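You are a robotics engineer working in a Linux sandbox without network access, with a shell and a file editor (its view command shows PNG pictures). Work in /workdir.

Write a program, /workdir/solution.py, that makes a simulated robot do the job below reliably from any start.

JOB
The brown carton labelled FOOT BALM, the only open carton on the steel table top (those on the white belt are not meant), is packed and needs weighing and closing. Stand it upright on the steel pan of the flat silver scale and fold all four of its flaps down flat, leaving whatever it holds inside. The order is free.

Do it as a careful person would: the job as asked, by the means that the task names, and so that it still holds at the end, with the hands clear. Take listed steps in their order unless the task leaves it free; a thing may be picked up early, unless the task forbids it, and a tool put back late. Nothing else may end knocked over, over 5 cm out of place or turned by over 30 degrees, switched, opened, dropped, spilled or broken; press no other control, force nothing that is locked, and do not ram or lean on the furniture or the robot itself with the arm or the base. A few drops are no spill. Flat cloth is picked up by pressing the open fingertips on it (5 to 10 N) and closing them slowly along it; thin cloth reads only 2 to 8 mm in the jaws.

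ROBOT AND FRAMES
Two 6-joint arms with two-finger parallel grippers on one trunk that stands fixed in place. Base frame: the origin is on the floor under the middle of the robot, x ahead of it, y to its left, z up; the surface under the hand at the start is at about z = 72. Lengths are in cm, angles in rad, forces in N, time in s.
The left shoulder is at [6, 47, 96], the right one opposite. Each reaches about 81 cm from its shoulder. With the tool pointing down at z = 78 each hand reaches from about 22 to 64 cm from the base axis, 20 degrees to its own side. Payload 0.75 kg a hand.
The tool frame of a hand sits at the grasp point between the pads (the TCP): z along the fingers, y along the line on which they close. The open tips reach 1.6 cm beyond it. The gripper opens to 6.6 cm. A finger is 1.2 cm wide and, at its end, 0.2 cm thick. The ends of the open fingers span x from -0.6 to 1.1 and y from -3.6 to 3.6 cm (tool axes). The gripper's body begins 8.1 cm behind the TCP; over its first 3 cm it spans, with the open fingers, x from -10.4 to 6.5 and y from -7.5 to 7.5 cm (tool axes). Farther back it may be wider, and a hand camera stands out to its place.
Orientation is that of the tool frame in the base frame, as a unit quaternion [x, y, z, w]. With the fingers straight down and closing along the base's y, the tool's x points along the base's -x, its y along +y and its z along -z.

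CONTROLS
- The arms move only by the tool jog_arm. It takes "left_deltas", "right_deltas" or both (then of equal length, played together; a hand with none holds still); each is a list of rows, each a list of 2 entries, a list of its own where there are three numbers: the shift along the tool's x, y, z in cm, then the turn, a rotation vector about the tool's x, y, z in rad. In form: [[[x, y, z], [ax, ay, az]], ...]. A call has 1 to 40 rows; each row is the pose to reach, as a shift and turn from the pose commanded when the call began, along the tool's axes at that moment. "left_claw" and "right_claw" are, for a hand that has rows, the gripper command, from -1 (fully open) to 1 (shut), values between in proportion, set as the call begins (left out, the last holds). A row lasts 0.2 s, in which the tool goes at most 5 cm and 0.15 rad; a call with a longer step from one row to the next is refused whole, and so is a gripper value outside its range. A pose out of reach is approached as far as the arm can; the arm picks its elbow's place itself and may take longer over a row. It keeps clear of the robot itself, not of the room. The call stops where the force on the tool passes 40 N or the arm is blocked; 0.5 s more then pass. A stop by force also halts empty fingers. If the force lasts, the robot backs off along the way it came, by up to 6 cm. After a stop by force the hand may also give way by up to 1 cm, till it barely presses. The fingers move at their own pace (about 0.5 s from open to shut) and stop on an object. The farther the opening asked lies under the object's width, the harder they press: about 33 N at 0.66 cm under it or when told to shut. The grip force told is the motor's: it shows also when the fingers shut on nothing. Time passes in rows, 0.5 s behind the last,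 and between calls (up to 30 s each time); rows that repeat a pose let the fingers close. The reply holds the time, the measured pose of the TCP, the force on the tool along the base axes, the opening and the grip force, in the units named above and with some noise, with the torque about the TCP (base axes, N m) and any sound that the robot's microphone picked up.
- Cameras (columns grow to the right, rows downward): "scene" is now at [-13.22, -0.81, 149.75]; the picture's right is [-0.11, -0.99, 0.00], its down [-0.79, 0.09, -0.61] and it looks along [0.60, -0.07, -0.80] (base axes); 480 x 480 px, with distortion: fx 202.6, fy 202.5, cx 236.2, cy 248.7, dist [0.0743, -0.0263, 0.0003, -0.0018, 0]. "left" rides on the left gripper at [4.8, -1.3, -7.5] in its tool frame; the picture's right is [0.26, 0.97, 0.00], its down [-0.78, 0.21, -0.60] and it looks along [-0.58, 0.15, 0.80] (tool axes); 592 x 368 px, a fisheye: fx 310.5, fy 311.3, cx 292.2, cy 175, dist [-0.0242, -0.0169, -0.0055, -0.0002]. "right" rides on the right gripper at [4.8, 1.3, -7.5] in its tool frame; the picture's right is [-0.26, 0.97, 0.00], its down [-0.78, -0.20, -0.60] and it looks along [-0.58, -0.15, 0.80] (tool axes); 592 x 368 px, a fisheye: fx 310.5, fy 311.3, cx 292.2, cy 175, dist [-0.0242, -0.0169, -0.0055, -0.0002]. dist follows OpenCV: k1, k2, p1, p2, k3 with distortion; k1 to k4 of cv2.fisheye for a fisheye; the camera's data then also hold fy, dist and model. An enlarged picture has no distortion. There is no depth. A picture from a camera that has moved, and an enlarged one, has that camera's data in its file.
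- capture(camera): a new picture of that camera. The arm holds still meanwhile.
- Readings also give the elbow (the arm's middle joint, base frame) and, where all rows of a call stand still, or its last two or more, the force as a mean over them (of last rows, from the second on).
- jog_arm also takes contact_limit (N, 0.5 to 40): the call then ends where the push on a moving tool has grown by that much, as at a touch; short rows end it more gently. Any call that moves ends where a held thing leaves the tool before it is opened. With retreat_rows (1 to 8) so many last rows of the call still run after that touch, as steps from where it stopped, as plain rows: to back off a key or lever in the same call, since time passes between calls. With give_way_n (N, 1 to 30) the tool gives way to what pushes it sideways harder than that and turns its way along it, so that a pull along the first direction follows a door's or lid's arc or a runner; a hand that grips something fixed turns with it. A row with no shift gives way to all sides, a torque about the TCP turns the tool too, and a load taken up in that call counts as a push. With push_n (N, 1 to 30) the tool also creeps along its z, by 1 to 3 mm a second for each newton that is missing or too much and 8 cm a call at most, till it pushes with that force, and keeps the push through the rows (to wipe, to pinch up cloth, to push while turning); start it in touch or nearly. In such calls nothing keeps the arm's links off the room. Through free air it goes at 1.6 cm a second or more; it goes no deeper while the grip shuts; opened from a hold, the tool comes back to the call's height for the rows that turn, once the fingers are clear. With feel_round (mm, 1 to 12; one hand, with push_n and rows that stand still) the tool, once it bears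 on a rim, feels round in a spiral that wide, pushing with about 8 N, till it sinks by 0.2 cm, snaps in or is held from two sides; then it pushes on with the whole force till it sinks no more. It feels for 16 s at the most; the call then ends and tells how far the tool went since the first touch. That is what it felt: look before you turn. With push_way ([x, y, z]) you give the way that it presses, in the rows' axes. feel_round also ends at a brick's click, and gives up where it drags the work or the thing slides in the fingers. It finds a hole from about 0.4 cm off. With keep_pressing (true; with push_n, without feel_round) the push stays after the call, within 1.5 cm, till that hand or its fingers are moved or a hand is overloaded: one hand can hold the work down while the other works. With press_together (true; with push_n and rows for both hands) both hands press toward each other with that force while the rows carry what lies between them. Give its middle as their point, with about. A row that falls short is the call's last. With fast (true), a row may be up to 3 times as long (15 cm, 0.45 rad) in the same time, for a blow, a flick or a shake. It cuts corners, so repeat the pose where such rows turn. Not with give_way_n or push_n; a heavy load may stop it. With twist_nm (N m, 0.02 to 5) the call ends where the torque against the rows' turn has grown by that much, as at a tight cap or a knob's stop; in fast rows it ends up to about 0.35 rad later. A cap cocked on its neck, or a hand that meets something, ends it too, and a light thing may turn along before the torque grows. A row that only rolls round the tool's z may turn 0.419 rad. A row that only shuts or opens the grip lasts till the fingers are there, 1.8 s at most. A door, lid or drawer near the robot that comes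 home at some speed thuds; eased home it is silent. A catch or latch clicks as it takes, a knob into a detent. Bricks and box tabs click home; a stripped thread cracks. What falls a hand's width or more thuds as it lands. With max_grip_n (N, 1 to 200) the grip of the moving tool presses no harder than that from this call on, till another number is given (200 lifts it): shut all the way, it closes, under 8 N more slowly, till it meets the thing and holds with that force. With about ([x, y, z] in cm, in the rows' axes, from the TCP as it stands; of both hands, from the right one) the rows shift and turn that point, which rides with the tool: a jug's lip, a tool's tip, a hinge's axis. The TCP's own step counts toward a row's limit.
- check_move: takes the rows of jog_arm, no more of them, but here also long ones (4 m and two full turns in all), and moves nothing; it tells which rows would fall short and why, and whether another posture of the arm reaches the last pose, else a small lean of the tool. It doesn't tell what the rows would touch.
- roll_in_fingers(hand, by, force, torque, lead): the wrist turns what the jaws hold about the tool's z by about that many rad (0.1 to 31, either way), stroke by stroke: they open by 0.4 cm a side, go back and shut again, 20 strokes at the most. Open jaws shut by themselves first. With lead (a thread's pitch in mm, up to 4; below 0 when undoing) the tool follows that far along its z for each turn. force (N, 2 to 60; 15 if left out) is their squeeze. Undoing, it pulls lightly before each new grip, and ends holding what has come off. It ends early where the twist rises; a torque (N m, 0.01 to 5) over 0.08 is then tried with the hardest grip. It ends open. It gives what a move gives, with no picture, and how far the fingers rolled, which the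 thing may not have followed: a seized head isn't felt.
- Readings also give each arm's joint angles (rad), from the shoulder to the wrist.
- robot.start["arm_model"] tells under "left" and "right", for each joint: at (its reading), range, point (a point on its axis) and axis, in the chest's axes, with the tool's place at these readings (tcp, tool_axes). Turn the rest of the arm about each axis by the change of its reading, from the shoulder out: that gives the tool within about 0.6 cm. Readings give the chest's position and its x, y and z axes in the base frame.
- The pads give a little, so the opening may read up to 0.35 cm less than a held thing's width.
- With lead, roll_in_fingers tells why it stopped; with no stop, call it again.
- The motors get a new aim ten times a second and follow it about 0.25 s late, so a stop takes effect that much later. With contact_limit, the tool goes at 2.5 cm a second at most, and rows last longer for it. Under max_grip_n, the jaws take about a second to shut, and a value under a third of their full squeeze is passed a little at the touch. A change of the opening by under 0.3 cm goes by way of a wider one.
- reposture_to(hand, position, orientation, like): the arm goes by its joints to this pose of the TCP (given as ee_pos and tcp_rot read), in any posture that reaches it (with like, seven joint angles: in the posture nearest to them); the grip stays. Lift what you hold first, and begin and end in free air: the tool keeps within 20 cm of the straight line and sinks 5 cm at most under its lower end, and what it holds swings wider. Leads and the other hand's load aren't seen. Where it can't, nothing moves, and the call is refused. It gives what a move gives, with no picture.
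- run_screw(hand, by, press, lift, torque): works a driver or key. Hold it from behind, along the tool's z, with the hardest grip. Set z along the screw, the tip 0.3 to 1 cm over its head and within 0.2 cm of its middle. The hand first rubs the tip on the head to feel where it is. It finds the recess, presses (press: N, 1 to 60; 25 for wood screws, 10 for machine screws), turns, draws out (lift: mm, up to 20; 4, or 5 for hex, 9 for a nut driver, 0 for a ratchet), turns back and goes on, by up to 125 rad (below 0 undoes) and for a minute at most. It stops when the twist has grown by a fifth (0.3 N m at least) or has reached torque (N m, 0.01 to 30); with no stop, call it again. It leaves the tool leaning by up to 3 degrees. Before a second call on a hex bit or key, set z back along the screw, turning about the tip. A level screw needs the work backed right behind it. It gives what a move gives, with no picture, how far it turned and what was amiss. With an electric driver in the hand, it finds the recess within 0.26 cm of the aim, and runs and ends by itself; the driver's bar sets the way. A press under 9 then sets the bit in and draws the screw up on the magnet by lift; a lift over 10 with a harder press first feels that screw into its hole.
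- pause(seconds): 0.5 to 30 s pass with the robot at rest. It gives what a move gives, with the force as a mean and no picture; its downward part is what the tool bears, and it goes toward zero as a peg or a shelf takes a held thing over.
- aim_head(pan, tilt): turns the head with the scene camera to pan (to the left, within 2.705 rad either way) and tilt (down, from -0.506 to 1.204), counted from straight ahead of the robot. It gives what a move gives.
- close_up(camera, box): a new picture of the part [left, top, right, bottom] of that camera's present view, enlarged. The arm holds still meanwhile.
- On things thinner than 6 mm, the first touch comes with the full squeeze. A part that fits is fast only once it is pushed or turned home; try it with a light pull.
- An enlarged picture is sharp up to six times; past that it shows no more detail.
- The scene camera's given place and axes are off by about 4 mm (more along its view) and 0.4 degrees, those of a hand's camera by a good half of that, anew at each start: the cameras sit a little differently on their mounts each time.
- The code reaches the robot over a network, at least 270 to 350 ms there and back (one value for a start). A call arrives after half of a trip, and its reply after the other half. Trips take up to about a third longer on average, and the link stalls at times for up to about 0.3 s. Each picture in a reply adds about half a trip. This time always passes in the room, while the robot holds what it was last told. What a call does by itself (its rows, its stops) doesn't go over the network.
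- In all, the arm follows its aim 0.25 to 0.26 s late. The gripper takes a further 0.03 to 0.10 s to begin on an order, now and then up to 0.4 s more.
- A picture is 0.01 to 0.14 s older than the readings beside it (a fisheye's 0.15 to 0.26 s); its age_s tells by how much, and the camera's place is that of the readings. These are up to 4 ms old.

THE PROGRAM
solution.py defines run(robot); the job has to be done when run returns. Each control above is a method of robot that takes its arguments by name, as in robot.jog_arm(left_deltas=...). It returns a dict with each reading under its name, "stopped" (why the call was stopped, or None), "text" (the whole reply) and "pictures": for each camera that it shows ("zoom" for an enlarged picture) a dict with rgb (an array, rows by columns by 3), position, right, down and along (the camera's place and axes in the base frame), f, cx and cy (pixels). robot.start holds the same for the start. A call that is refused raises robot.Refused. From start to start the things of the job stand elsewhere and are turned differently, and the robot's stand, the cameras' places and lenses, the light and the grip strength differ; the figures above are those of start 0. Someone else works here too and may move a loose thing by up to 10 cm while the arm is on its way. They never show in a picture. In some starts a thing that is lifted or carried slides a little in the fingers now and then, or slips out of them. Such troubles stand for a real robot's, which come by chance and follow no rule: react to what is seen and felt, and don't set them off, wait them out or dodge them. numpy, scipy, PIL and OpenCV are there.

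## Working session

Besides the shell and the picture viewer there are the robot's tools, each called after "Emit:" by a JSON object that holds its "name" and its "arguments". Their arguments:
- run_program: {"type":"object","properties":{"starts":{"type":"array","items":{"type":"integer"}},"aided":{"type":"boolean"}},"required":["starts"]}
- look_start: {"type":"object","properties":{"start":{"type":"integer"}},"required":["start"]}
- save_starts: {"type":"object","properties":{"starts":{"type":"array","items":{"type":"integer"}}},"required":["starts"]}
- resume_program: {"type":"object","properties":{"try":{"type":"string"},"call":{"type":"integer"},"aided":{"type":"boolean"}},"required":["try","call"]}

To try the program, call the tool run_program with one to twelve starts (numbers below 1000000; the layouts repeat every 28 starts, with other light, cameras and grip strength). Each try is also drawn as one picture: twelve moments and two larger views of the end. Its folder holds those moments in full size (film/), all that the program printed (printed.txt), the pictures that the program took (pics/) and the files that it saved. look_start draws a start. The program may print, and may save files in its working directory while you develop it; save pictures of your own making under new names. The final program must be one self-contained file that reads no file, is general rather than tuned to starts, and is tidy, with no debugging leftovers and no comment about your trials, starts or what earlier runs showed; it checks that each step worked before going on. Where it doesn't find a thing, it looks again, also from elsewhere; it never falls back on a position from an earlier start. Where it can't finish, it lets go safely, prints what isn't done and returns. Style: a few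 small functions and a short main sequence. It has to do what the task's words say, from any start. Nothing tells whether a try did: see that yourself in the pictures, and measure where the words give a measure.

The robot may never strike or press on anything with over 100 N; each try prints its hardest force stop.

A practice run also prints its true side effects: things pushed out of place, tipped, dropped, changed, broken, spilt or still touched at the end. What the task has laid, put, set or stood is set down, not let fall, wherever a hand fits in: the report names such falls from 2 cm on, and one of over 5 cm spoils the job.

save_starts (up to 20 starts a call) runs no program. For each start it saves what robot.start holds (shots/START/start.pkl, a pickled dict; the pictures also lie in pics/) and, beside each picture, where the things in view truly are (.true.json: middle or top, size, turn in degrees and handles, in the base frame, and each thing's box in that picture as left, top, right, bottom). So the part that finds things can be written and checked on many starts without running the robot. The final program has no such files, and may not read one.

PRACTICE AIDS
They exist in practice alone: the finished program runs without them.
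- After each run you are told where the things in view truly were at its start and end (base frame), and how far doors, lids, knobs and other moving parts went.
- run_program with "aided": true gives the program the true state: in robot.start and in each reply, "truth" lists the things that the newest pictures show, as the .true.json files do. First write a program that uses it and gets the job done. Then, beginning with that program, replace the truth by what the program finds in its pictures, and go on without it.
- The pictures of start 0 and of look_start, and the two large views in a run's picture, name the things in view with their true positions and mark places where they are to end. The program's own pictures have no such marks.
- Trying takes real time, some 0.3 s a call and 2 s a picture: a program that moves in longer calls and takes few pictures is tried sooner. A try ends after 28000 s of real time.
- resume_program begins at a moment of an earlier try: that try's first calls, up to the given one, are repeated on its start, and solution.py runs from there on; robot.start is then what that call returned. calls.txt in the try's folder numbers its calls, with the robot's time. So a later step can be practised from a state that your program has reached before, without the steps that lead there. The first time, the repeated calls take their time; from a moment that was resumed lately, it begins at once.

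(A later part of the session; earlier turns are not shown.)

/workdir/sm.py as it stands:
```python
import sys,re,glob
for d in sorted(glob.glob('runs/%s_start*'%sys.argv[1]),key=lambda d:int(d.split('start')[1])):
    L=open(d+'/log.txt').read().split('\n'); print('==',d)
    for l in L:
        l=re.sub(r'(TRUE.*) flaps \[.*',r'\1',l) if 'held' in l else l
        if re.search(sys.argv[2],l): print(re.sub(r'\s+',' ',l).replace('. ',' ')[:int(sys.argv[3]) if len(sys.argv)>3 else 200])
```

Emit:
{"name": "run_program", "arguments": {"starts": [14,17,18,20,23,24], "aided": true}}

```text
start 14: the program ran to its end; ended at 251 s after 131 calls; force stops 0; side effects: none; picture: runs/010_start14/film.png
truly, at the start (base frame, cm): cardboard carton middle [44.8, 21.1, 77.7], turned 177.0 degrees; check scale pan top [39.8, -17.0, 73.8], turned -90.0 degrees; left carton flap middle [54.1, 20.6, 86.5], turned to 0.0 degrees (shut 90.0, open 0.0); right carton flap middle [35.1, 21.6, 86.5], turned to -7.0 degrees (shut 90.0, open 0.0); front carton flap middle [45.2, 28.6, 86.8], turned to -10.0 degrees (shut 90.0, open 0.0); back carton flap middle [44.4, 13.9, 86.8], turned to -4.0 degrees (shut 90.0, open 0.0); check scale middle [38.0, -17.0, 72.9], turned -90.0 degrees; tube cap middle [37.9, 18.4, 74.5], turned 87.0 degrees; foot balm tube middle [45.8, 17.9, 73.6], turned 87.0 degrees; check scale tare button middle [28.1, -24.1, 73.9], slid to -0.0 (shut 0.0, open 0.2); tube cap middle [56.2, -17.6, 74.0], turned -89.0 degrees; foot balm tube middle [43.8, 24.3, 73.6], turned -93.0 degrees; tube cap middle [51.7, 23.8, 74.5], turned -93.0 degrees; body cream tube middle [62.4, -11.0, 73.0], turned -87.0 degrees; body cream tube middle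 [64.1, -17.5, 73.0], turned -89.0 degrees; taped carton middle [70.0, 5.0, 77.8], turned -95.0 degrees
truly, at the end (base frame, cm): cardboard carton middle [39.5, -17.1, 79.5], turned -90.0 degrees; check scale pan top [39.8, -17.0, 73.8], turned -90.0 degrees; left carton flap middle [39.5, -11.1, 84.7], turned to 93.4 degrees (shut 90.0, open 0.0); right carton flap middle [39.5, -23.1, 84.5], turned to 97.6 degrees (shut 90.0, open 0.0); front carton flap middle [35.9, -17.1, 85.3], turned to 90.4 degrees (shut 90.0, open 0.0); back carton flap middle [43.1, -17.1, 85.3], turned to 90.5 degrees (shut 90.0, open 0.0); rubber stamp middle [42.0, -58.0, 75.9], turned -85.0 degrees; lot card middle [28.5, -61.0, 72.1], turned -90.0 degrees; check scale tare button middle [28.1, -24.1, 73.9], slid to -0.0 (shut 0.0, open 0.2); tube cap middle [42.7, -23.8, 76.3], turned -180.0 degrees; foot balm tube middle [36.5, -18.4, 75.4], turned 0.0 degrees; ink pad middle [41.0, -69.5, 72.8], turned -90.0 degrees; foot balm tube middle [42.7, -15.9, 75.4], turned -180.0 degrees; check scale middle [38.0, -17.0, 72.9], turned -90.0 degrees; tube cap middle [48.8, 67.9, 75.5], turned 90.0 degrees
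truly, parts that move: left carton flap turns from 90 (shut) to 0 (open) degrees: 0 at the start, 0 to 93.9 on the way, 93.4 at the end; right carton flap turns from 90 (shut) to 0 (open) degrees: -7 at the start, -7 to 97.9 on the way, 97.6 at the end; front carton flap turns from 90 (shut) to 0 (open) degrees: -10 at the start, -10 to 90.6 on the way, 90.4 at the end; back carton flap turns from 90 (shut) to 0 (open) degrees: -4 at the start, -4 to 90.5 on the way, 90.5 at the end; check scale tare button slides from 0 (shut) to 2 (open) mm: -0 at the start, -0 to -0 on the way, -0 at the end; carton belt button slides from 0 (shut) to 4 (open) mm: -0 at the start, -0 to -0 on the way, -0 at the end; tray belt button slides from 0 (shut) to 4 (open) mm: -0 at the start, -0 to -0 on the way, -0 at the end
The carton stands on the scale with its four flaps folded down.

start 17: the program ran to its end; ended at 237 s after 117 calls; force stops 0; side effects: none; picture: runs/010_start17/film.png
truly, at the start (base frame, cm): cardboard carton middle [42.1, 13.0, 77.7], turned -59.0 degrees; check scale pan top [39.8, -27.0, 73.8], turned -90.0 degrees; left carton flap middle [37.2, 21.0, 86.5], turned to 0.0 degrees (shut 90.0, open 0.0); right carton flap middle [47.2, 4.7, 86.5], turned to -7.0 degrees (shut 90.0, open 0.0); front carton flap middle [35.7, 9.1, 86.8], turned to -10.0 degrees (shut 90.0, open 0.0); back carton flap middle [48.2, 16.7, 86.8], turned to -4.0 degrees (shut 90.0, open 0.0); foot balm tube middle [40.1, 10.4, 73.6], turned 31.0 degrees; tube cap middle [48.2, 8.9, 74.5], turned -149.0 degrees; tube cap middle [36.0, 17.1, 74.5], turned 31.0 degrees; foot balm tube middle [44.1, 15.6, 73.6], turned -149.0 degrees; check scale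 middle [38.0, -27.0, 72.9], turned -90.0 degrees; check scale tare button middle [28.1, -34.1, 73.9], slid to -0.0 (shut 0.0, open 0.2); tube cap middle [56.2, -27.6, 74.0], turned -89.0 degrees; taped carton middle [70.0, -5.0, 77.8], turned -95.0 degrees; body cream tube middle [62.4, -21.0, 73.0], turned -87.0 degrees
truly, at the end (base frame, cm): cardboard carton middle [39.7, -26.7, 79.5], turned 90.0 degrees; check scale pan top [39.8, -27.0, 73.8], turned -90.0 degrees; left carton flap middle [39.8, -32.7, 84.9], turned to 90.1 degrees (shut 90.0, open 0.0); right carton flap middle [39.7, -20.7, 84.8], turned to 92.8 degrees (shut 90.0, open 0.0); front carton flap middle [43.3, -26.6, 85.3], turned to 90.3 degrees (shut 90.0, open 0.0); back carton flap middle [36.1, -26.7, 85.3], turned to 90.4 degrees (shut 90.0, open 0.0); check scale tare button middle [28.1, -34.1, 73.9], slid to -0.0 (shut 0.0, open 0.2); tube cap middle [43.2, -33.9, 76.3], turned -172.0 degrees; foot balm tube middle [36.9, -27.4, 75.4], turned -2.0 degrees; foot balm tube middle [42.1, -26.0, 75.4], turned -172.0 degrees; check scale middle [38.0, -27.0, 72.9], turned -90.0 degrees; tube cap middle [37.2, -19.4, 76.3], turned -2.0 degrees; tube cap middle [48.8, 57.9, 75.5], turned 90.0 degrees; rubber stamp middle [42.0, -68.0, 75.9], turned -85.0 degrees; lot card middle [28.5, -71.0, 72.1], turned -90.0 degrees; carton belt button middle [58.0, -59.5, 79.1], slid to -0.0 (shut 0.0, open 0.4)
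truly, parts that move: left carton flap turns from 90 (shut) to 0 (open) degrees: 0 at the start, 0 to 90.5 on the way, 90.1 at the end; right carton flap turns from 90 (shut) to 0 (open) degrees: -7 at the start, -7 to 93.1 on the way, 92.8 at the end; front carton flap turns from 90 (shut) to 0 (open) degrees: -10 at the start, -10 to 90.6 on the way, 90.3 at the end; back carton flap turns from 90 (shut) to 0 (open) degrees: -4 at the start, -5.3 to 90.5 on the way, 90.4 at the end; check scale tare button slides from 0 (shut) to 2 (open) mm: -0 at the start, -0 to -0 on the way, -0 at the end; carton belt button slides from 0 (shut) to 4 (open) mm: -0 at the start, -0 to -0 on the way, -0 at the end
The carton stands on the scale with its four flaps folded down.

start 18: the program ran to its end; ended at 197 s after 105 calls; force stops 0; side effects: none; picture: runs/010_start18/film.png
truly, at the start (base frame, cm): cardboard carton middle [33.0, 21.0, 77.7], turned -88.0 degrees; check scale pan top [39.8, -22.0, 73.8], turned -90.0 degrees; left carton flap middle [32.7, 30.3, 86.5], turned to 0.0 degrees (shut 90.0, open 0.0); right carton flap middle [33.3, 11.2, 86.5], turned to -7.0 degrees (shut 90.0, open 0.0); front carton flap middle [25.5, 20.7, 86.8], turned to -10.0 degrees (shut 90.0, open 0.0); back carton flap middle [40.2, 21.2, 86.8], turned to -4.0 degrees (shut 90.0, open 0.0); tube cap middle [36.3, 14.4, 74.5], turned -178.0 degrees; foot balm tube middle [29.9, 19.7, 73.6], turned 2.0 degrees; foot balm tube middle [36.1, 22.3, 73.6], turned -178.0 degrees; tube cap middle [29.7, 27.6, 74.5], turned 2.0 degrees; check scale middle [38.0, -22.0, 72.9], turned -90.0 degrees; check scale tare button middle [28.1, -29.1, 73.9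], slid to -0.0 (shut 0.0, open 0.2); tube cap middle [48.8, 62.9, 75.5], turned 90.0 degrees; tube cap middle [56.2, -22.6, 74.0], turned -89.0 degrees
truly, at the end (base frame, cm): cardboard carton middle [39.8, -22.0, 79.5], turned -90.0 degrees; left carton flap middle [39.7, -16.0, 84.9], turned to 90.1 degrees (shut 90.0, open 0.0); right carton flap middle [39.8, -28.0, 84.9], turned to 91.3 degrees (shut 90.0, open 0.0); front carton flap middle [36.2, -22.0, 85.3], turned to 90.3 degrees (shut 90.0, open 0.0); back carton flap middle [43.4, -22.0, 85.3], turned to 90.4 degrees (shut 90.0, open 0.0); check scale tare button middle [28.1, -29.1, 73.9], slid to -0.0 (shut 0.0, open 0.2); tube cap middle [42.4, -29.1, 76.3], turned 178.0 degrees; rubber stamp middle [42.0, -63.0, 75.9], turned -85.0 degrees; foot balm tube middle [37.0, -23.0, 75.4], turned 5.0 degrees; lot card middle [28.5, -66.0, 72.1], turned -90.0 degrees; foot balm tube middle [42.6, -21.2, 75.4], turned 178.0 degrees; check scale middle [38.0, -22.0, 72.9], turned -90.0 degrees; carton belt button middle [58.0, -54.5, 79.1], slid to -0.0 (shut 0.0, open 0.4); tube cap middle [48.8, 62.9, 75.5], turned 90.0 degrees; tray belt button middle [58.0, -60.5, 79.1], slid to -0.0 (shut 0.0, open 0.4)
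truly, parts that move: left carton flap turns from 90 (shut) to 0 (open) degrees: 0 at the start, 0 to 90.1 on the way, 90.1 at the end; right carton flap turns from 90 (shut) to 0 (open) degrees: -7 at the start, -7 to 91.5 on the way, 91.3 at the end; front carton flap turns from 90 (shut) to 0 (open) degrees: -10 at the start, -10 to 90.5 on the way, 90.3 at the end; back carton flap turns from 90 (shut) to 0 (open) degrees: -4 at the start, -5.3 to 90.5 on the way, 90.4 at the end; check scale tare button slides from 0 (shut) to 2 (open) mm: -0 at the start, -0 to -0 on the way, -0 at the end; carton belt button slides from 0 (shut) to 4 (open) mm: -0 at the start, -0 to -0 on the way, -0 at the end; tray belt button slides from 0 (shut) to 4 (open) mm: -0 at the start, -0 to -0 on the way, -0 at the end
The carton stands on the scale with its four flaps folded down.

start 20: the program ran to its end; ended at 217 s after 112 calls; force stops 0; side effects: none; picture: runs/010_start20/film.png
truly, at the start (base frame, cm): cardboard carton middle [44.8, 15.6, 77.7], turned -95.0 degrees; check scale pan top [44.8, -22.0, 73.8], turned -90.0 degrees; left carton flap middle [45.7, 24.9, 86.5], turned to 0.0 degrees (shut 90.0, open 0.0); right carton flap middle [43.9, 5.9, 86.5], turned to -7.0 degrees (shut 90.0, open 0.0); front carton flap middle [37.3, 16.3, 86.8], turned to -10.0 degrees (shut 90.0, open 0.0); back carton flap middle [52.0, 14.9, 86.8], turned to -4.0 degrees (shut 90.0, open 0.0); check scale middle [43.0, -22.0, 72.9], turned -90.0 degrees; tube cap middle [47.2, 8.6, 74.5], turned 175.0 degrees; check scale tare button middle [33.1, -29.1, 73.9], slid to -0.0 (shut 0.0, open 0.2); foot balm tube middle [41.6, 14.7, 73.6],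 turned -5.0 degrees; foot balm tube middle [48.0, 16.5, 73.6], turned 175.0 degrees; tube cap middle [42.4, 22.6, 74.5], turned -5.0 degrees; tube cap middle [61.2, -22.6, 74.0], turned -89.0 degrees; body cream tube middle [67.4, -16.0, 73.0], turned -87.0 degrees
truly, at the end (base frame, cm): cardboard carton middle [44.4, -21.9, 79.5], turned -90.0 degrees; check scale pan top [44.8, -22.0, 73.8], turned -90.0 degrees; left carton flap middle [44.4, -15.9, 84.9], turned to 91.6 degrees (shut 90.0, open 0.0); right carton flap middle [44.4, -27.9, 84.5], turned to 96.8 degrees (shut 90.0, open 0.0); front carton flap middle [40.8, -21.9, 85.3], turned to 90.3 degrees (shut 90.0, open 0.0); back carton flap middle [48.0, -21.9, 85.3], turned to 90.4 degrees (shut 90.0, open 0.0); check scale tare button middle [33.1, -29.1, 73.9], slid to -0.0 (shut 0.0, open 0.2); tube cap middle [47.1, -28.6, 76.3], turned 179.0 degrees; foot balm tube middle [41.0, -23.1, 75.4], turned 0.0 degrees; lot card middle [33.5, -66.0, 72.1], turned -90.0 degrees; rubber stamp middle [47.0, -63.0, 75.9], turned -85.0 degrees; check scale middle [43.0, -22.0, 72.9], turned -90.0 degrees; foot balm tube middle [47.1, -20.7, 75.4], turned 179.0 degrees; tube cap middle [41.0, -15.2, 76.3], turned 0.0 degrees; tube cap middle [53.8, 62.9, 75.5], turned 90.0 degrees
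truly, parts that move: left carton flap turns from 90 (shut) to 0 (open) degrees: 0 at the start, 0 to 92.1 on the way, 91.6 at the end; right carton flap turns from 90 (shut) to 0 (open) degrees: -7 at the start, -7 to 97.1 on the way, 96.8 at the end; front carton flap turns from 90 (shut) to 0 (open) degrees: -10 at the start, -10 to 90.6 on the way, 90.3 at the end; back carton flap turns from 90 (shut) to 0 (open) degrees: -4 at the start, -4.2 to 90.5 on the way, 90.4 at the end; check scale tare button slides from 0 (shut) to 2 (open) mm: -0 at the start, -0 to -0 on the way, -0 at the end; carton belt button slides from 0 (shut) to 4 (open) mm: -0 at the start, -0 to -0 on the way, -0 at the end
The carton stands on the scale with its four flaps folded down.

start 23: the program ran to its end; ended at 241 s after 122 calls; force stops 0; side effects: none; picture: runs/010_start23/film.png
truly, at the start (base frame, cm): cardboard carton middle [29.1, 7.5, 77.7], turned 85.0 degrees; check scale pan top [34.8, -22.0, 73.8], turned -90.0 degrees; left carton flap middle [28.3, -1.8, 86.5], turned to 0.0 degrees (shut 90.0, open 0.0); right carton flap middle [29.9, 17.2, 86.5], turned to -7.0 degrees (shut 90.0, open 0.0); front carton flap middle [36.6, 6.9, 86.8], turned to -10.0 degrees (shut 90.0, open 0.0); back carton flap middle [21.9, 8.1, 86.8], turned to -4.0 degrees (shut 90.0, open 0.0); tube cap middle [31.6, 0.5, 74.5], turned 175.0 degrees; foot balm tube middle [32.3, 8.4, 73.6], turned 175.0 degrees; foot balm tube middle [25.9, 6.5, 73.6], turned -5.0 degrees; check scale middle [33.0, -22.0, 72.9], turned -90.0 degrees; tube cap middle [26.6, 14.4, 74.5], turned -5.0 degrees; tube cap middle [51.2, -22.6, 74.0], turned -89.0 degrees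; check scale tare button middle [23.1, -29.1, 73.9], slid to -0.0 (shut 0.0, open 0.2); body cream tube middle [57.4, -16.0, 73.0], turned -87.0 degrees; taped carton middle [65.0, 0.0, 77.8], turned -95.0 degrees; body cream tube middle [59.1, -22.5, 73.0], turned -89.0 degrees
truly, at the end (base frame, cm): cardboard carton middle [35.1, -21.9, 79.5], turned 90.0 degrees; check scale pan top [34.8, -22.0, 73.8], turned -90.0 degrees; left carton flap middle [35.1, -28.0, 84.5], turned to 97.6 degrees (shut 90.0, open 0.0); right carton flap middle [35.1, -15.9, 84.8], turned to 92.5 degrees (shut 90.0, open 0.0); front carton flap middle [38.7, -21.9, 85.3], turned to 90.5 degrees (shut 90.0, open 0.0); back carton flap middle [31.5, -22.0, 85.3], turned to 90.3 degrees (shut 90.0, open 0.0); tube cap middle [38.4, -28.5, 76.3], turned -178.0 degrees; check scale tare button middle [23.1, -29.1, 73.9], slid to -0.0 (shut 0.0, open 0.2); rubber stamp middle [37.0, -63.0, 75.9], turned -85.0 degrees; foot balm tube middle [31.8, -23.1, 75.4], turned 2.0 degrees; carton belt button middle [53.0, -54.5, 79.1], slid to -0.0 (shut 0.0, open 0.4); foot balm tube middle [38.1, -20.6, 75.4], turned -178.0 degrees; check scale middle [33.0, -22.0, 72.9], turned -90.0 degrees; tray belt button middle [53.0, -60.5, 79.1], slid to -0.0 (shut 0.0, open 0.4); lot card middle [23.5, -66.0, 72.1], turned -90.0 degrees; tube cap middle [43.8, 62.9, 75.5], turned 90.0 degrees
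truly, parts that move: left carton flap turns from 90 (shut) to 0 (open) degrees: 0 at the start, 0 to 97.9 on the way, 97.6 at the end; right carton flap turns from 90 (shut) to 0 (open) degrees: -7 at the start, -7 to 92.9 on the way, 92.5 at the end; front carton flap turns from 90 (shut) to 0 (open) degrees: -10 at the start, -10.1 to 90.6 on the way, 90.5 at the end; back carton flap turns from 90 (shut) to 0 (open) degrees: -4 at the start, -5.1 to 90.6 on the way, 90.3 at the end; check scale tare button slides from 0 (shut) to 2 (open) mm: -0 at the start, -0 to -0 on the way, -0 at the end; carton belt button slides from 0 (shut) to 4 (open) mm: -0 at the start, -0 to -0 on the way, -0 at the end; belt speed switch turns from -40 (shut) to 40 (open) degrees: -40 at the start, -40 to -40 on the way, -40 at the end; tray belt button slides from 0 (shut) to 4 (open) mm: -0 at the start, -0 to -0 on the way, -0 at the end
The carton stands on the scale with its four flaps folded down.

start 24: the program ran to its end; ended at 171 s after 85 calls; force stops 0; side effects: none; picture: runs/010_start24/film.png
truly, at the start (base frame, cm): cardboard carton middle [35.4, 1.2, 77.7], turned 134.0 degrees; check scale pan top [34.8, -27.0, 73.8], turned -90.0 degrees; left carton flap middle [41.9, -5.5, 86.5], turned to 0.0 degrees (shut 90.0, open 0.0); right carton flap middle [28.6, 8.2, 86.5], turned to -7.0 degrees (shut 90.0, open 0.0); front carton flap middle [40.8, 6.5, 86.8], turned to -10.0 degrees (shut 90.0, open 0.0); back carton flap middle [30.3, -3.8, 86.8], turned to -4.0 degrees (shut 90.0, open 0.0); tube cap middle [28.5, 3.8, 74.5], turned 44.0 degrees; foot balm tube middle [36.8, 4.2, 73.6], turned -136.0 degrees; foot balm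 tube middle [34.0, -1.8, 73.6], turned 44.0 degrees; tube cap middle [42.3, -1.4, 74.5], turned -136.0 degrees; check scale middle [33.0, -27.0, 72.9], turned -90.0 degrees; check scale tare button middle [23.1, -34.1, 73.9], slid to -0.0 (shut 0.0, open 0.2); taped carton middle [65.0, -5.0, 77.8], turned -95.0 degrees
truly, at the end (base frame, cm): cardboard carton middle [35.0, -26.9, 79.5], turned 90.0 degrees; check scale pan top [34.8, -27.0, 73.8], turned -90.0 degrees; left carton flap middle [35.0, -32.9, 84.7], turned to 94.0 degrees (shut 90.0, open 0.0); right carton flap middle [35.0, -20.9, 84.9], turned to 90.2 degrees (shut 90.0, open 0.0); front carton flap middle [38.6, -26.9, 85.3], turned to 90.4 degrees (shut 90.0, open 0.0); back carton flap middle [31.4, -26.9, 85.3], turned to 90.3 degrees (shut 90.0, open 0.0); tube cap middle [38.0, -33.6, 76.3], turned 180.0 degrees; check scale tare button middle [23.1, -34.1, 73.9], slid to -0.0 (shut 0.0, open 0.2); foot balm tube middle [31.8, -28.1, 75.4], turned 0.0 degrees; foot balm tube middle [38.0, -25.7, 75.4], turned 180.0 degrees; tube cap middle [43.8, 57.9, 75.5], turned 90.0 degrees; check scale middle [33.0, -27.0, 72.9], turned -90.0 degrees; tube cap middle [31.8, -20.2, 76.3], turned 0.0 degrees; carton belt button middle [53.0, -59.5, 79.1], slid to -0.0 (shut 0.0, open 0.4); rubber stamp middle [37.0, -68.0, 75.9], turned -85.0 degrees; hand cream tube middle [51.7, 57.9, 75.3], turned 90.0 degrees
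truly, parts that move: left carton flap turns from 90 (shut) to 0 (open) degrees: 0 at the start, 0 to 94.3 on the way, 94 at the end; right carton flap turns from 90 (shut) to 0 (open) degrees: -7 at the start, -7 to 90.2 on the way, 90.2 at the end; front carton flap turns from 90 (shut) to 0 (open) degrees: -10 at the start, -10 to 90.6 on the way, 90.4 at the end; back carton flap turns from 90 (shut) to 0 (open) degrees: -4 at the start, -6.7 to 90.6 on the way, 90.3 at the end; check scale tare button slides from 0 (shut) to 2 (open) mm: -0 at the start, -0 to -0 on the way, -0 at the end; carton belt button slides from 0 (shut) to 4 (open) mm: -0 at the start, -0 to -0 on the way, -0 at the end; tray belt button slides from 0 (shut) to 4 (open) mm: -0 at the start, -0 to -0 on the way, -0 at the end
The carton stands on the scale with its four flaps folded down.
```

```bash
cd /workdir && ls && cat mk.sh && wc -l p_*.py && python3 sm.py 010 "False|^carton|^fold|check" 200 | head -120
```

```text
__pycache__
cat.py
dv.py
e1.py
e2.py
e3.py
final.py
fitk.py
fitk2.py
kin.py
lib0.py
mk.sh
mont.py
p_dev.py
p_head.py
p_job.py
p_robot.py
p_scale.py
p_vision.py
pics
runs
shots
sm.py
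solution.py
start0
t1.py
t2.py
t3.py
t4.py
t5.py
t6.py
t7.py
t8.py
tab.py
topv.py
tv.py
v
#!/bin/bash
cat p_head.py p_vision.py p_scale.py p_robot.py p_job.py > final.py
if [ "$1" = final ]; then cp final.py solution.py; else cat final.py p_dev.py > solution.py; fi
python3 -m py_compile solution.py
   46 p_dev.py
   75 p_head.py
  222 p_job.py
  146 p_robot.py
   32 p_scale.py
  209 p_vision.py
  730 total
== runs/010_start14
carton [45.72 20.79 72 ] tilt [-0 -0.] yaw -3.6 flaps [ -3 -13 -7 -4.] clarity 0.67 TRUE [44.8, 21.1, 77.7] yaw 177.0 tilt 0 foot 72.0 flaps [-7.0, -4.0, 0.0, -10.0]
check [ 40.6 -17.8 73.8 0 ]
carton [33.02 4.36 72 ] tilt [-0 0.] yaw 0.0 flaps [-3 -9 -7 -5.] clarity 0.70 TRUE [32.4, 4.8, 77.7] yaw -180.0 tilt 0 foot 72.0 flaps [-7.0, -4.0, -0.0, -7.8]
check [ 40.6 -17.8 73.8 0 ]
carton [ 40.3 -17.75 73.8 ] tilt [-0 0.] yaw 89.6 flaps [-0 -9 -9 -5.] clarity 0.65 TRUE [39.5, -17.1, 79.5] yaw -90.0 tilt 0 foot 73.8 flaps [-7.0, -3.0, 0.0, -8.6]
carton [ 40.3 -17.78 73.8 ] tilt [-0 0.] yaw 89.9 flaps [86 -9 -9 -5.] clarity 0.66 TRUE [39.5, -17.1, 79.5] yaw -90.0 tilt 0 foot 73.8 flaps [-6.9, -3.0, 88.2, -8.6]
carton [ 40.29 -17.77 73.8 ] tilt [-0 0.] yaw 89.9 flaps [90 -9 -9 -5.] clarity 0.68 TRUE [39.5, -17.1, 79.5] yaw -90.0 tilt 0 foot 73.8 flaps [-6.9, -3.0, 92.2, -8.6]
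carton [ 40.29 -17.77 73.8 ] tilt [-0 0.] yaw 89.9 flaps [91 -9 -9 -5.] clarity 0.67 TRUE [39.5, -17.1, 79.5] yaw -90.0 tilt 0 foot 73.8 flaps [-6.9, -3.0, 93.9, -8.6]
fold None [ 40.3 -17.77 73.8 ] tilt [-0 0.] yaw 89.9 flaps [91 -9 -9 -5.] clarity 0.67 
carton [ 40.32 -17.79 73.8 ] tilt [-0 0.] yaw 89.9 flaps [ 92 -10 86 -5.] clarity 0.68 TRUE [39.5, -17.1, 79.5] yaw -90.0 tilt 0 foot 73.8 flaps [88.4, -3.0, 93.7, -8.6]
carton [ 40.33 -17.8 73.8 ] tilt [-0 0.] yaw 89.9 flaps [ 92 -10 95 -4.] clarity 0.69 TRUE [39.5, -17.1, 79.5] yaw -90.0 tilt 0 foot 73.8 flaps [97.9, -3.0, 93.7, -8.6]
fold None [ 40.33 -17.8 73.8 ] tilt [-0 0.] yaw 89.9 flaps [ 92 -10 95 -4.] clarity 0.69 
carton [ 40.43 -17.82 73.8 ] tilt [ 0 -0.] yaw 89.9 flaps [93 90 97 -4.] clarity 0.69 TRUE [39.5, -17.1, 79.5] yaw -90.0 tilt 0 foot 73.8 flaps [97.7, -3.0, 93.5, 90.5]
fold None [ 40.43 -17.82 73.8 ] tilt [ 0 -0.] yaw 89.9 flaps [93 90 97 -4.] clarity 0.69 
carton [ 40.5 -17.88 73.8 ] tilt [-0 -0.] yaw 89.5 flaps [93 90 97 92.] clarity 0.69 TRUE [39.5, -17.1, 79.5] yaw -90.0 tilt 0 foot 73.8 flaps [97.6, 90.5, 93.4, 90.4]
fold None [ 40.5 -17.87 73.8 ] tilt [-0 -0.] yaw 89.6 flaps [93 90 97 92.] clarity 0.69 
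== runs/010_start17
carton [42.87 12.37 72 ] tilt [-0 0.1] yaw 121.1 flaps [ -1 -10 -8 -5.] clarity 0.64 TRUE [42.1, 13.0, 77.7] yaw -59.0 tilt 0 foot 72.0 flaps [-7.0, -4.0, 0.0, -10.0]
check [ 40.8 -27.8 73.8 0 ]
carton [33.02 -0.16 72 ] tilt [-0 -0.] yaw -0.0 flaps [-1 -8 -8 -5.] clarity 0.67 TRUE [32.4, 0.5, 77.7] yaw -180.0 tilt 0 foot 72.0 flaps [-7.0, -5.2, -0.0, -7.6]
check [ 40.8 -27.8 73.8 0 ]
carton [ 40.62 -27.46 73.8 ] tilt [ 0 -0.] yaw -89.9 flaps [ 1 -7 -8 -7.] clarity 0.59 TRUE [39.7, -26.7, 79.5] yaw 90.0 tilt 0 foot 73.8 flaps [-6.9, -5.3, -0.0, -7.5]
carton [ 40.63 -27.44 73.8 ] tilt [ 0 -0.] yaw -89.7 flaps [90 -7 -8 -7.] clarity 0.61 TRUE [39.7, -26.7, 79.5] yaw 90.0 tilt 0 foot 73.8 flaps [-6.9, -5.3, 90.5, -7.5]
fold None [ 40.64 -27.44 73.8 ] tilt [ 0 -0.1] yaw -89.7 flaps [91 -7 -8 -7.] clarity 0.61 
carton [ 40.65 -27.48 73.8 ] tilt [ 0 -0.] yaw -89.5 flaps [91 -7 90 -8.] clarity 0.62 TRUE [39.7, -26.7, 79.5] yaw 90.0 tilt 0 foot 73.8 flaps [88.7, -5.3, 90.4, -7.5]
carton [ 40.65 -27.48 73.8 ] tilt [ 0 -0.] yaw -89.5 flaps [91 -7 94 -8.] clarity 0.62 TRUE [39.7, -26.7, 79.5] yaw 90.0 tilt 0 foot 73.8 flaps [93.1, -5.3, 90.3, -7.4]
fold None [ 40.66 -27.49 73.8 ] tilt [ 0 -0.] yaw -89.5 flaps [91 -7 94 -8.] clarity 0.62 
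carton [ 40.73 -27.52 73.8 ] tilt [ 0 -0.] yaw -89.7 flaps [91 92 95 -8.] clarity 0.61 TRUE [39.7, -26.7, 79.5] yaw 90.0 tilt 0 foot 73.8 flaps [92.9, -5.3, 90.2, 90.4]
fold None [ 40.73 -27.52 73.8 ] tilt [ 0 -0.] yaw -89.7 flaps [92 92 95 -8.] clarity 0.61 
carton [ 40.78 -27.55 73.8 ] tilt [0 0.] yaw -89.7 flaps [92 95 95 92.] clarity 0.65 TRUE [39.7, -26.7, 79.5] yaw 90.0 tilt 0 foot 73.8 flaps [92.8, 90.4, 90.1, 90.3]
fold None [ 40.78 -27.55 73.8 ] tilt [0 0.1] yaw -89.7 flaps [92 95 95 92.] clarity 0.65 
== runs/010_start18
carton [33.34 20.76 72 ] tilt [-0 0.] yaw 92.2 flaps [ 2 -14 -8 1.] clarity 0.63 TRUE [33.0, 21.0, 77.7] yaw -88.0 tilt 0 foot 72.0 flaps [-7.0, -4.0, 0.0, -10.0]
check [ 40.2 -22.4 73.8 0 ]
carton [33.08 0.2 72 ] tilt [-0 -0.] yaw 0.1 flaps [ 3 -9 -9 -5.] clarity 0.64 TRUE [32.8, 0.5, 77.7] yaw 180.0 tilt 0 foot 72.0 flaps [-7.0, -5.3, 0.0, -9.1]
check [ 40.2 -22.4 73.8 0 ]
carton [ 40.16 -22.3 73.8 ] tilt [-0 0.] yaw 90.2 flaps [-1 -9 -7 -4.] clarity 0.59 TRUE [39.7, -22.0, 79.5] yaw -90.0 tilt 0 foot 73.8 flaps [-7.0, -5.0, 0.0, -9.4]
carton [ 40.16 -22.34 73.8 ] tilt [-0 0.] yaw 90.6 flaps [ 91 -10 -6 -4.] clarity 0.63 TRUE [39.7, -22.0, 79.5] yaw -90.0 tilt 0 foot 73.8 flaps [-6.9, -5.0, 89.9, -9.4]
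fold None [ 40.16 -22.34 73.8 ] tilt [-0 0.1] yaw 90.6 flaps [ 92 -10 -6 -4.] clarity 0.63 
carton [ 40.17 -22.34 73.8 ] tilt [-0 0.] yaw 90.7 flaps [ 91 -10 93 -4.] clarity 0.65 TRUE [39.7, -22.0, 79.5] yaw -90.0 tilt 0 foot 73.8 flaps [91.5, -5.0, 89.7, -9.4]
fold None [ 40.18 -22.35 73.8 ] tilt [-0 0.1] yaw 90.7 flaps [ 92 -10 93 -4.] clarity 0.65 
carton [ 40.27 -22.34 73.8 ] tilt [0 0.] yaw 90.6 flaps [93 92 93 -3.] clarity 0.65 TRUE [39.7, -22.0, 79.5] yaw -90.0 tilt 0 foot 73.8 flaps [91.4, -5.0, 90.1, 90.4]
fold None [ 40.27 -22.34 73.8 ] tilt [0 0.] yaw 90.6 flaps [93 92 94 -3.] clarity 0.65 
carton [ 40.3 -22.32 73.8 ] tilt [ 0 -0.] yaw 90.3 flaps [93 91 94 94.] clarity 0.67 TRUE [39.8, -22.0, 79.5] yaw -90.0 tilt 0 foot 73.8 flaps [91.3, 90.4, 90.1, 90.3]
fold None [ 40.3 -22.32 73.8 ] tilt [ 0 -0.] yaw 90.3 flaps [93 91 94 93.] clarity 0.67 
== runs/010_start20
carton [45.8 16.35 72 ] tilt [-0 -0.] yaw 84.2 flaps [ -0 -11 -8 -4.] clarity 0.69 TRUE [44.8, 15.6, 77.7] yaw -95.0 tilt 0 foot 72.0 flaps [-7.0, -4.0, 0.0, -10.0]
check [ 45.6 -21.4 73.8 0 ]
carton [37.82 0.68 72 ] tilt [ 0 -0.] yaw 0.3 flaps [-1 -4 -8 -5.] clarity 0.71 TRUE [37.1, 0.0, 77.7] yaw -180.0 tilt 0 foot 72.0 flaps [-7.0, -4.2, 0.0, -4.2]
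check [ 45.6 -21.4 73.8 0 ]
carton [ 45.04 -21.28 73.8 ] tilt [-0 -0.] yaw 89.7 flaps [ 0 -5 -8 -3.] clarity 0.67 TRUE [44.4, -21.9, 79.5] yaw -90.0 tilt 0 foot 73.8 flaps [-6.9, -2.5, 0.0, -4.5]
carton [ 45.09 -21.35 73.8 ] tilt [-0 -0.] yaw 89.8 flaps [92 -5 -8 -3.] clarity 0.67 TRUE [44.4, -21.9, 79.5] yaw -90.0 tilt 0 foot 73.8 flaps [-6.9, -2.5, 92.1, -4.5]
fold None [ 45.09 -21.34 73.8 ] tilt [-0 -0.1] yaw 89.8 flaps [92 -5 -8 -3.] clarity 0.67 
carton [ 45.09 -21.34 73.8 ] tilt [-0 -0.] yaw 89.8 flaps [92 -6 89 -3.] clarity 0.67 TRUE [44.3, -21.9, 79.5] yaw -90.0 tilt 0 foot 73.8 flaps [88.8, -2.5, 91.9, -4.5]
carton [ 45.1 -21.34 73.8 ] tilt [-0 -0.] yaw 89.9 flaps [92 -6 97 -3.] clarity 0.67 TRUE [44.3, -21.9, 79.5] yaw -90.0 tilt 0 foot 73.8 flaps [97.1, -2.5, 91.9, -4.5]
fold None [ 45.1 -21.34 73.8 ] tilt [-0 -0.1] yaw 89.9 flaps [92 -6 97 -3.] clarity 0.67 
carton [ 45.2 -21.36 73.8 ] tilt [ 0 -0.] yaw 89.8 flaps [93 91 98 -2.] clarity 0.67 TRUE [44.4, -21.9, 79.5] yaw -90.0 tilt 0 foot 73.8 flaps [97.0, -2.5, 91.8, 90.4]
fold None [ 45.2 -21.35 73.8 ] tilt [ 0 -0.1] yaw 89.8 flaps [93 91 98 -2.] clarity 0.67 
carton [ 45.24 -21.37 73.8 ] tilt [-0 -0.] yaw 89.7 flaps [93 90 98 93.] clarity 0.65 TRUE [44.4, -21.9, 79.5] yaw -90.0 tilt 0 foot 73.8 flaps [96.8, 90.4, 91.6, 90.3]
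fold None [ 45.24 -21.36 73.8 ] tilt [-0 -0.1] yaw 89.7 flaps [93 90 98 92.] clarity 0.65 
== runs/010_start23
carton [29.69 7.07 72 ] tilt [ 0 -0.] yaw 85.5 flaps [ -9 -4 0 -12.] clarity 0.66 TRUE [29.1, 7.5, 77.7] yaw 85.0 tilt 0 foot 72.0 flaps [-7.0, -4.0, 0.0, -10.0]
check [ 35.8 -22.8 73.8 0 ]
carton [33.1 0.01 72 ] tilt [-0 -0.] yaw 0.3 flaps [-11 -5 0 -11.] clarity 0.66 TRUE [32.6, 0.4, 77.7] yaw 0.0 tilt 0 foot 72.0 flaps [-7.0, -4.6, 0.0, -10.1]
check [ 35.8 -22.8 73.8 0 ]
carton [ 35.88 -22.54 73.8 ] tilt [-0 -0.] yaw 90.2 flaps [ -8 -6 -2 -10.] clarity 0.63 TRUE [35.1, -21.9, 79.5] yaw 90.0 tilt 0 foot 73.8 flaps [-6.9, -5.1, -0.0, -8.1]
carton [ 35.89 -22.56 73.8 ] tilt [-0 -0.] yaw 90.2 flaps [ 87 -6 -2 -10.] clarity 0.65 TRUE [35.1, -21.9, 79.5] yaw 90.0 tilt 0 foot 73.8 flaps [88.7, -5.1, -0.0, -8.1]
carton [ 35.9 -22.56 73.8 ] tilt [-0 -0.] yaw 90.3 flaps [ 92 -6 -2 -10.] clarity 0.65 TRUE [35.1, -22.0, 79.5] yaw 90.0 tilt 0 foot 73.8 flaps [92.9, -5.1, -0.0, -8.1]
fold None [ 35.9 -22.56 73.8 ] tilt [-0 -0.] yaw 90.3 flaps [ 92 -6 -2 -10.] clarity 0.65 
carton [ 35.94 -22.58 73.8 ] tilt [-0 -0.] yaw 90.3 flaps [92 -6 88 -9.] clarity 0.66 TRUE [35.1, -21.9, 79.5] yaw 90.0 tilt 0 foot 73.8 flaps [92.8, -5.1, 89.5, -8.1]
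carton [ 35.93 -22.58 73.8 ] tilt [-0 -0.] yaw 90.3 flaps [92 -6 96 -9.] clarity 0.67 TRUE [35.1, -22.0, 79.5] yaw 90.0 tilt 0 foot 73.8 flaps [92.7, -5.1, 97.9, -8.1]
fold None [ 35.93 -22.58 73.8 ] tilt [-0 -0.] yaw 90.3 flaps [92 -6 96 -9.] clarity 0.67 
carton [ 36.02 -22.6 73.8 ] tilt [ 0 -0.] yaw 90.4 flaps [93 91 97 -9.] clarity 0.67 TRUE [35.1, -21.9, 79.5] yaw 90.0 tilt 0 foot 73.8 flaps [92.6, 90.5, 97.8, -8.0]
fold None [ 36.02 -22.6 73.8 ] tilt [ 0 -0.] yaw 90.4 flaps [93 91 97 -9.] clarity 0.67 
carton [ 36.07 -22.64 73.8 ] tilt [-0 -0.] yaw 90.1 flaps [93 90 97 92.] clarity 0.68 TRUE [35.1, -21.9, 79.5] yaw 90.0 tilt 0 foot 73.8 flaps [92.5, 90.3, 97.6, 90.5]
fold None [ 36.07 -22.63 73.8 ] tilt [-0 -0.] yaw 90.1 flaps [93 90 97 92.] clarity 0.68 
== runs/010_start24
carton [35.19 1.41 72 ] tilt [-0 -0.] yaw 134.6 flaps [ -7 -4 -0 -10.] clarity 0.66 TRUE [35.4, 1.2, 77.7] yaw 134.0 tilt 0 foot 72.0 flaps [-7.0, -4.0, 0.0, -10.0]
check [ 34.8 -27 73.8 0 ]
carton [ 34.78 -26.75 73.8 ] tilt [0 0.] yaw 90.2 flaps [ -7 -6 -1 -10.] clarity 0.64 TRUE [34.9, -26.9, 79.5] yaw 90.0 tilt 0 foot 73.8 flaps [-7.0, -6.7, -0.0, -10.0]
carton [ 34.79 -26.81 73.8 ] tilt [-0 -0.] yaw 90.3 flaps [ 91 -6 -0 -10.] clarity 0.64 TRUE [34.9, -26.9, 79.5] yaw 90.0 tilt 0 foot 73.8 flaps [90.1, -6.7, 0.0, -10.0]
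fold None [ 34.79 -26.81 73.8 ] tilt [-0 -0.] yaw 90.3 flaps [ 91 -6 -0 -10.] clarity 0.64 
carton [ 34.8 -26.81 73.8 ] tilt [ 0 -0.] yaw 90.4 flaps [ 91 -6 90 -10.] clarity 0.64 TRUE [34.9, -26.9, 79.5] yaw 90.0 tilt 0 foot 73.8 flaps [90.0, -6.7, 89.4, -10.0]
carton [ 34.8 -26.81 73.8 ] tilt [ 0 -0.] yaw 90.4 flaps [ 91 -6 94 -10.] clarity 0.64 TRUE [34.9, -26.9, 79.5] yaw 90.0 tilt 0 foot 73.8 flaps [90.0, -6.7, 94.3, -10.0]
fold None [ 34.8 -26.81 73.8 ] tilt [ 0 -0.] yaw 90.4 flaps [ 91 -6 94 -10.] clarity 0.64 
carton [ 34.91 -26.85 73.8 ] tilt [ 0 -0.] yaw 90.3 flaps [ 93 92 96 -10.] clarity 0.64 TRUE [35.0, -26.9, 79.5] yaw 90.0 tilt 0 foot 73.8 flaps [90.2, 90.4, 94.2, -10.0]
fold None [ 34.91 -26.85 73.8 ] tilt [ 0.1 -0 ] yaw 90.3 flaps [93 92 96 -9.] clarity 0.64 
carton [ 34.95 -26.86 73.8 ] tilt [ 0 -0.] yaw 90.1 flaps [93 91 96 93.] clarity 0.70 TRUE [35.0, -26.9, 79.5] yaw 90.0 tilt 0 foot 73.8 flaps [90.2, 90.3, 94.0, 90.4]
fold None [ 34.94 -26.85 73.8 ] tilt [ 0 -0.1] yaw 90.1 flaps [93 91 96 92.] clarity 0.70 
```

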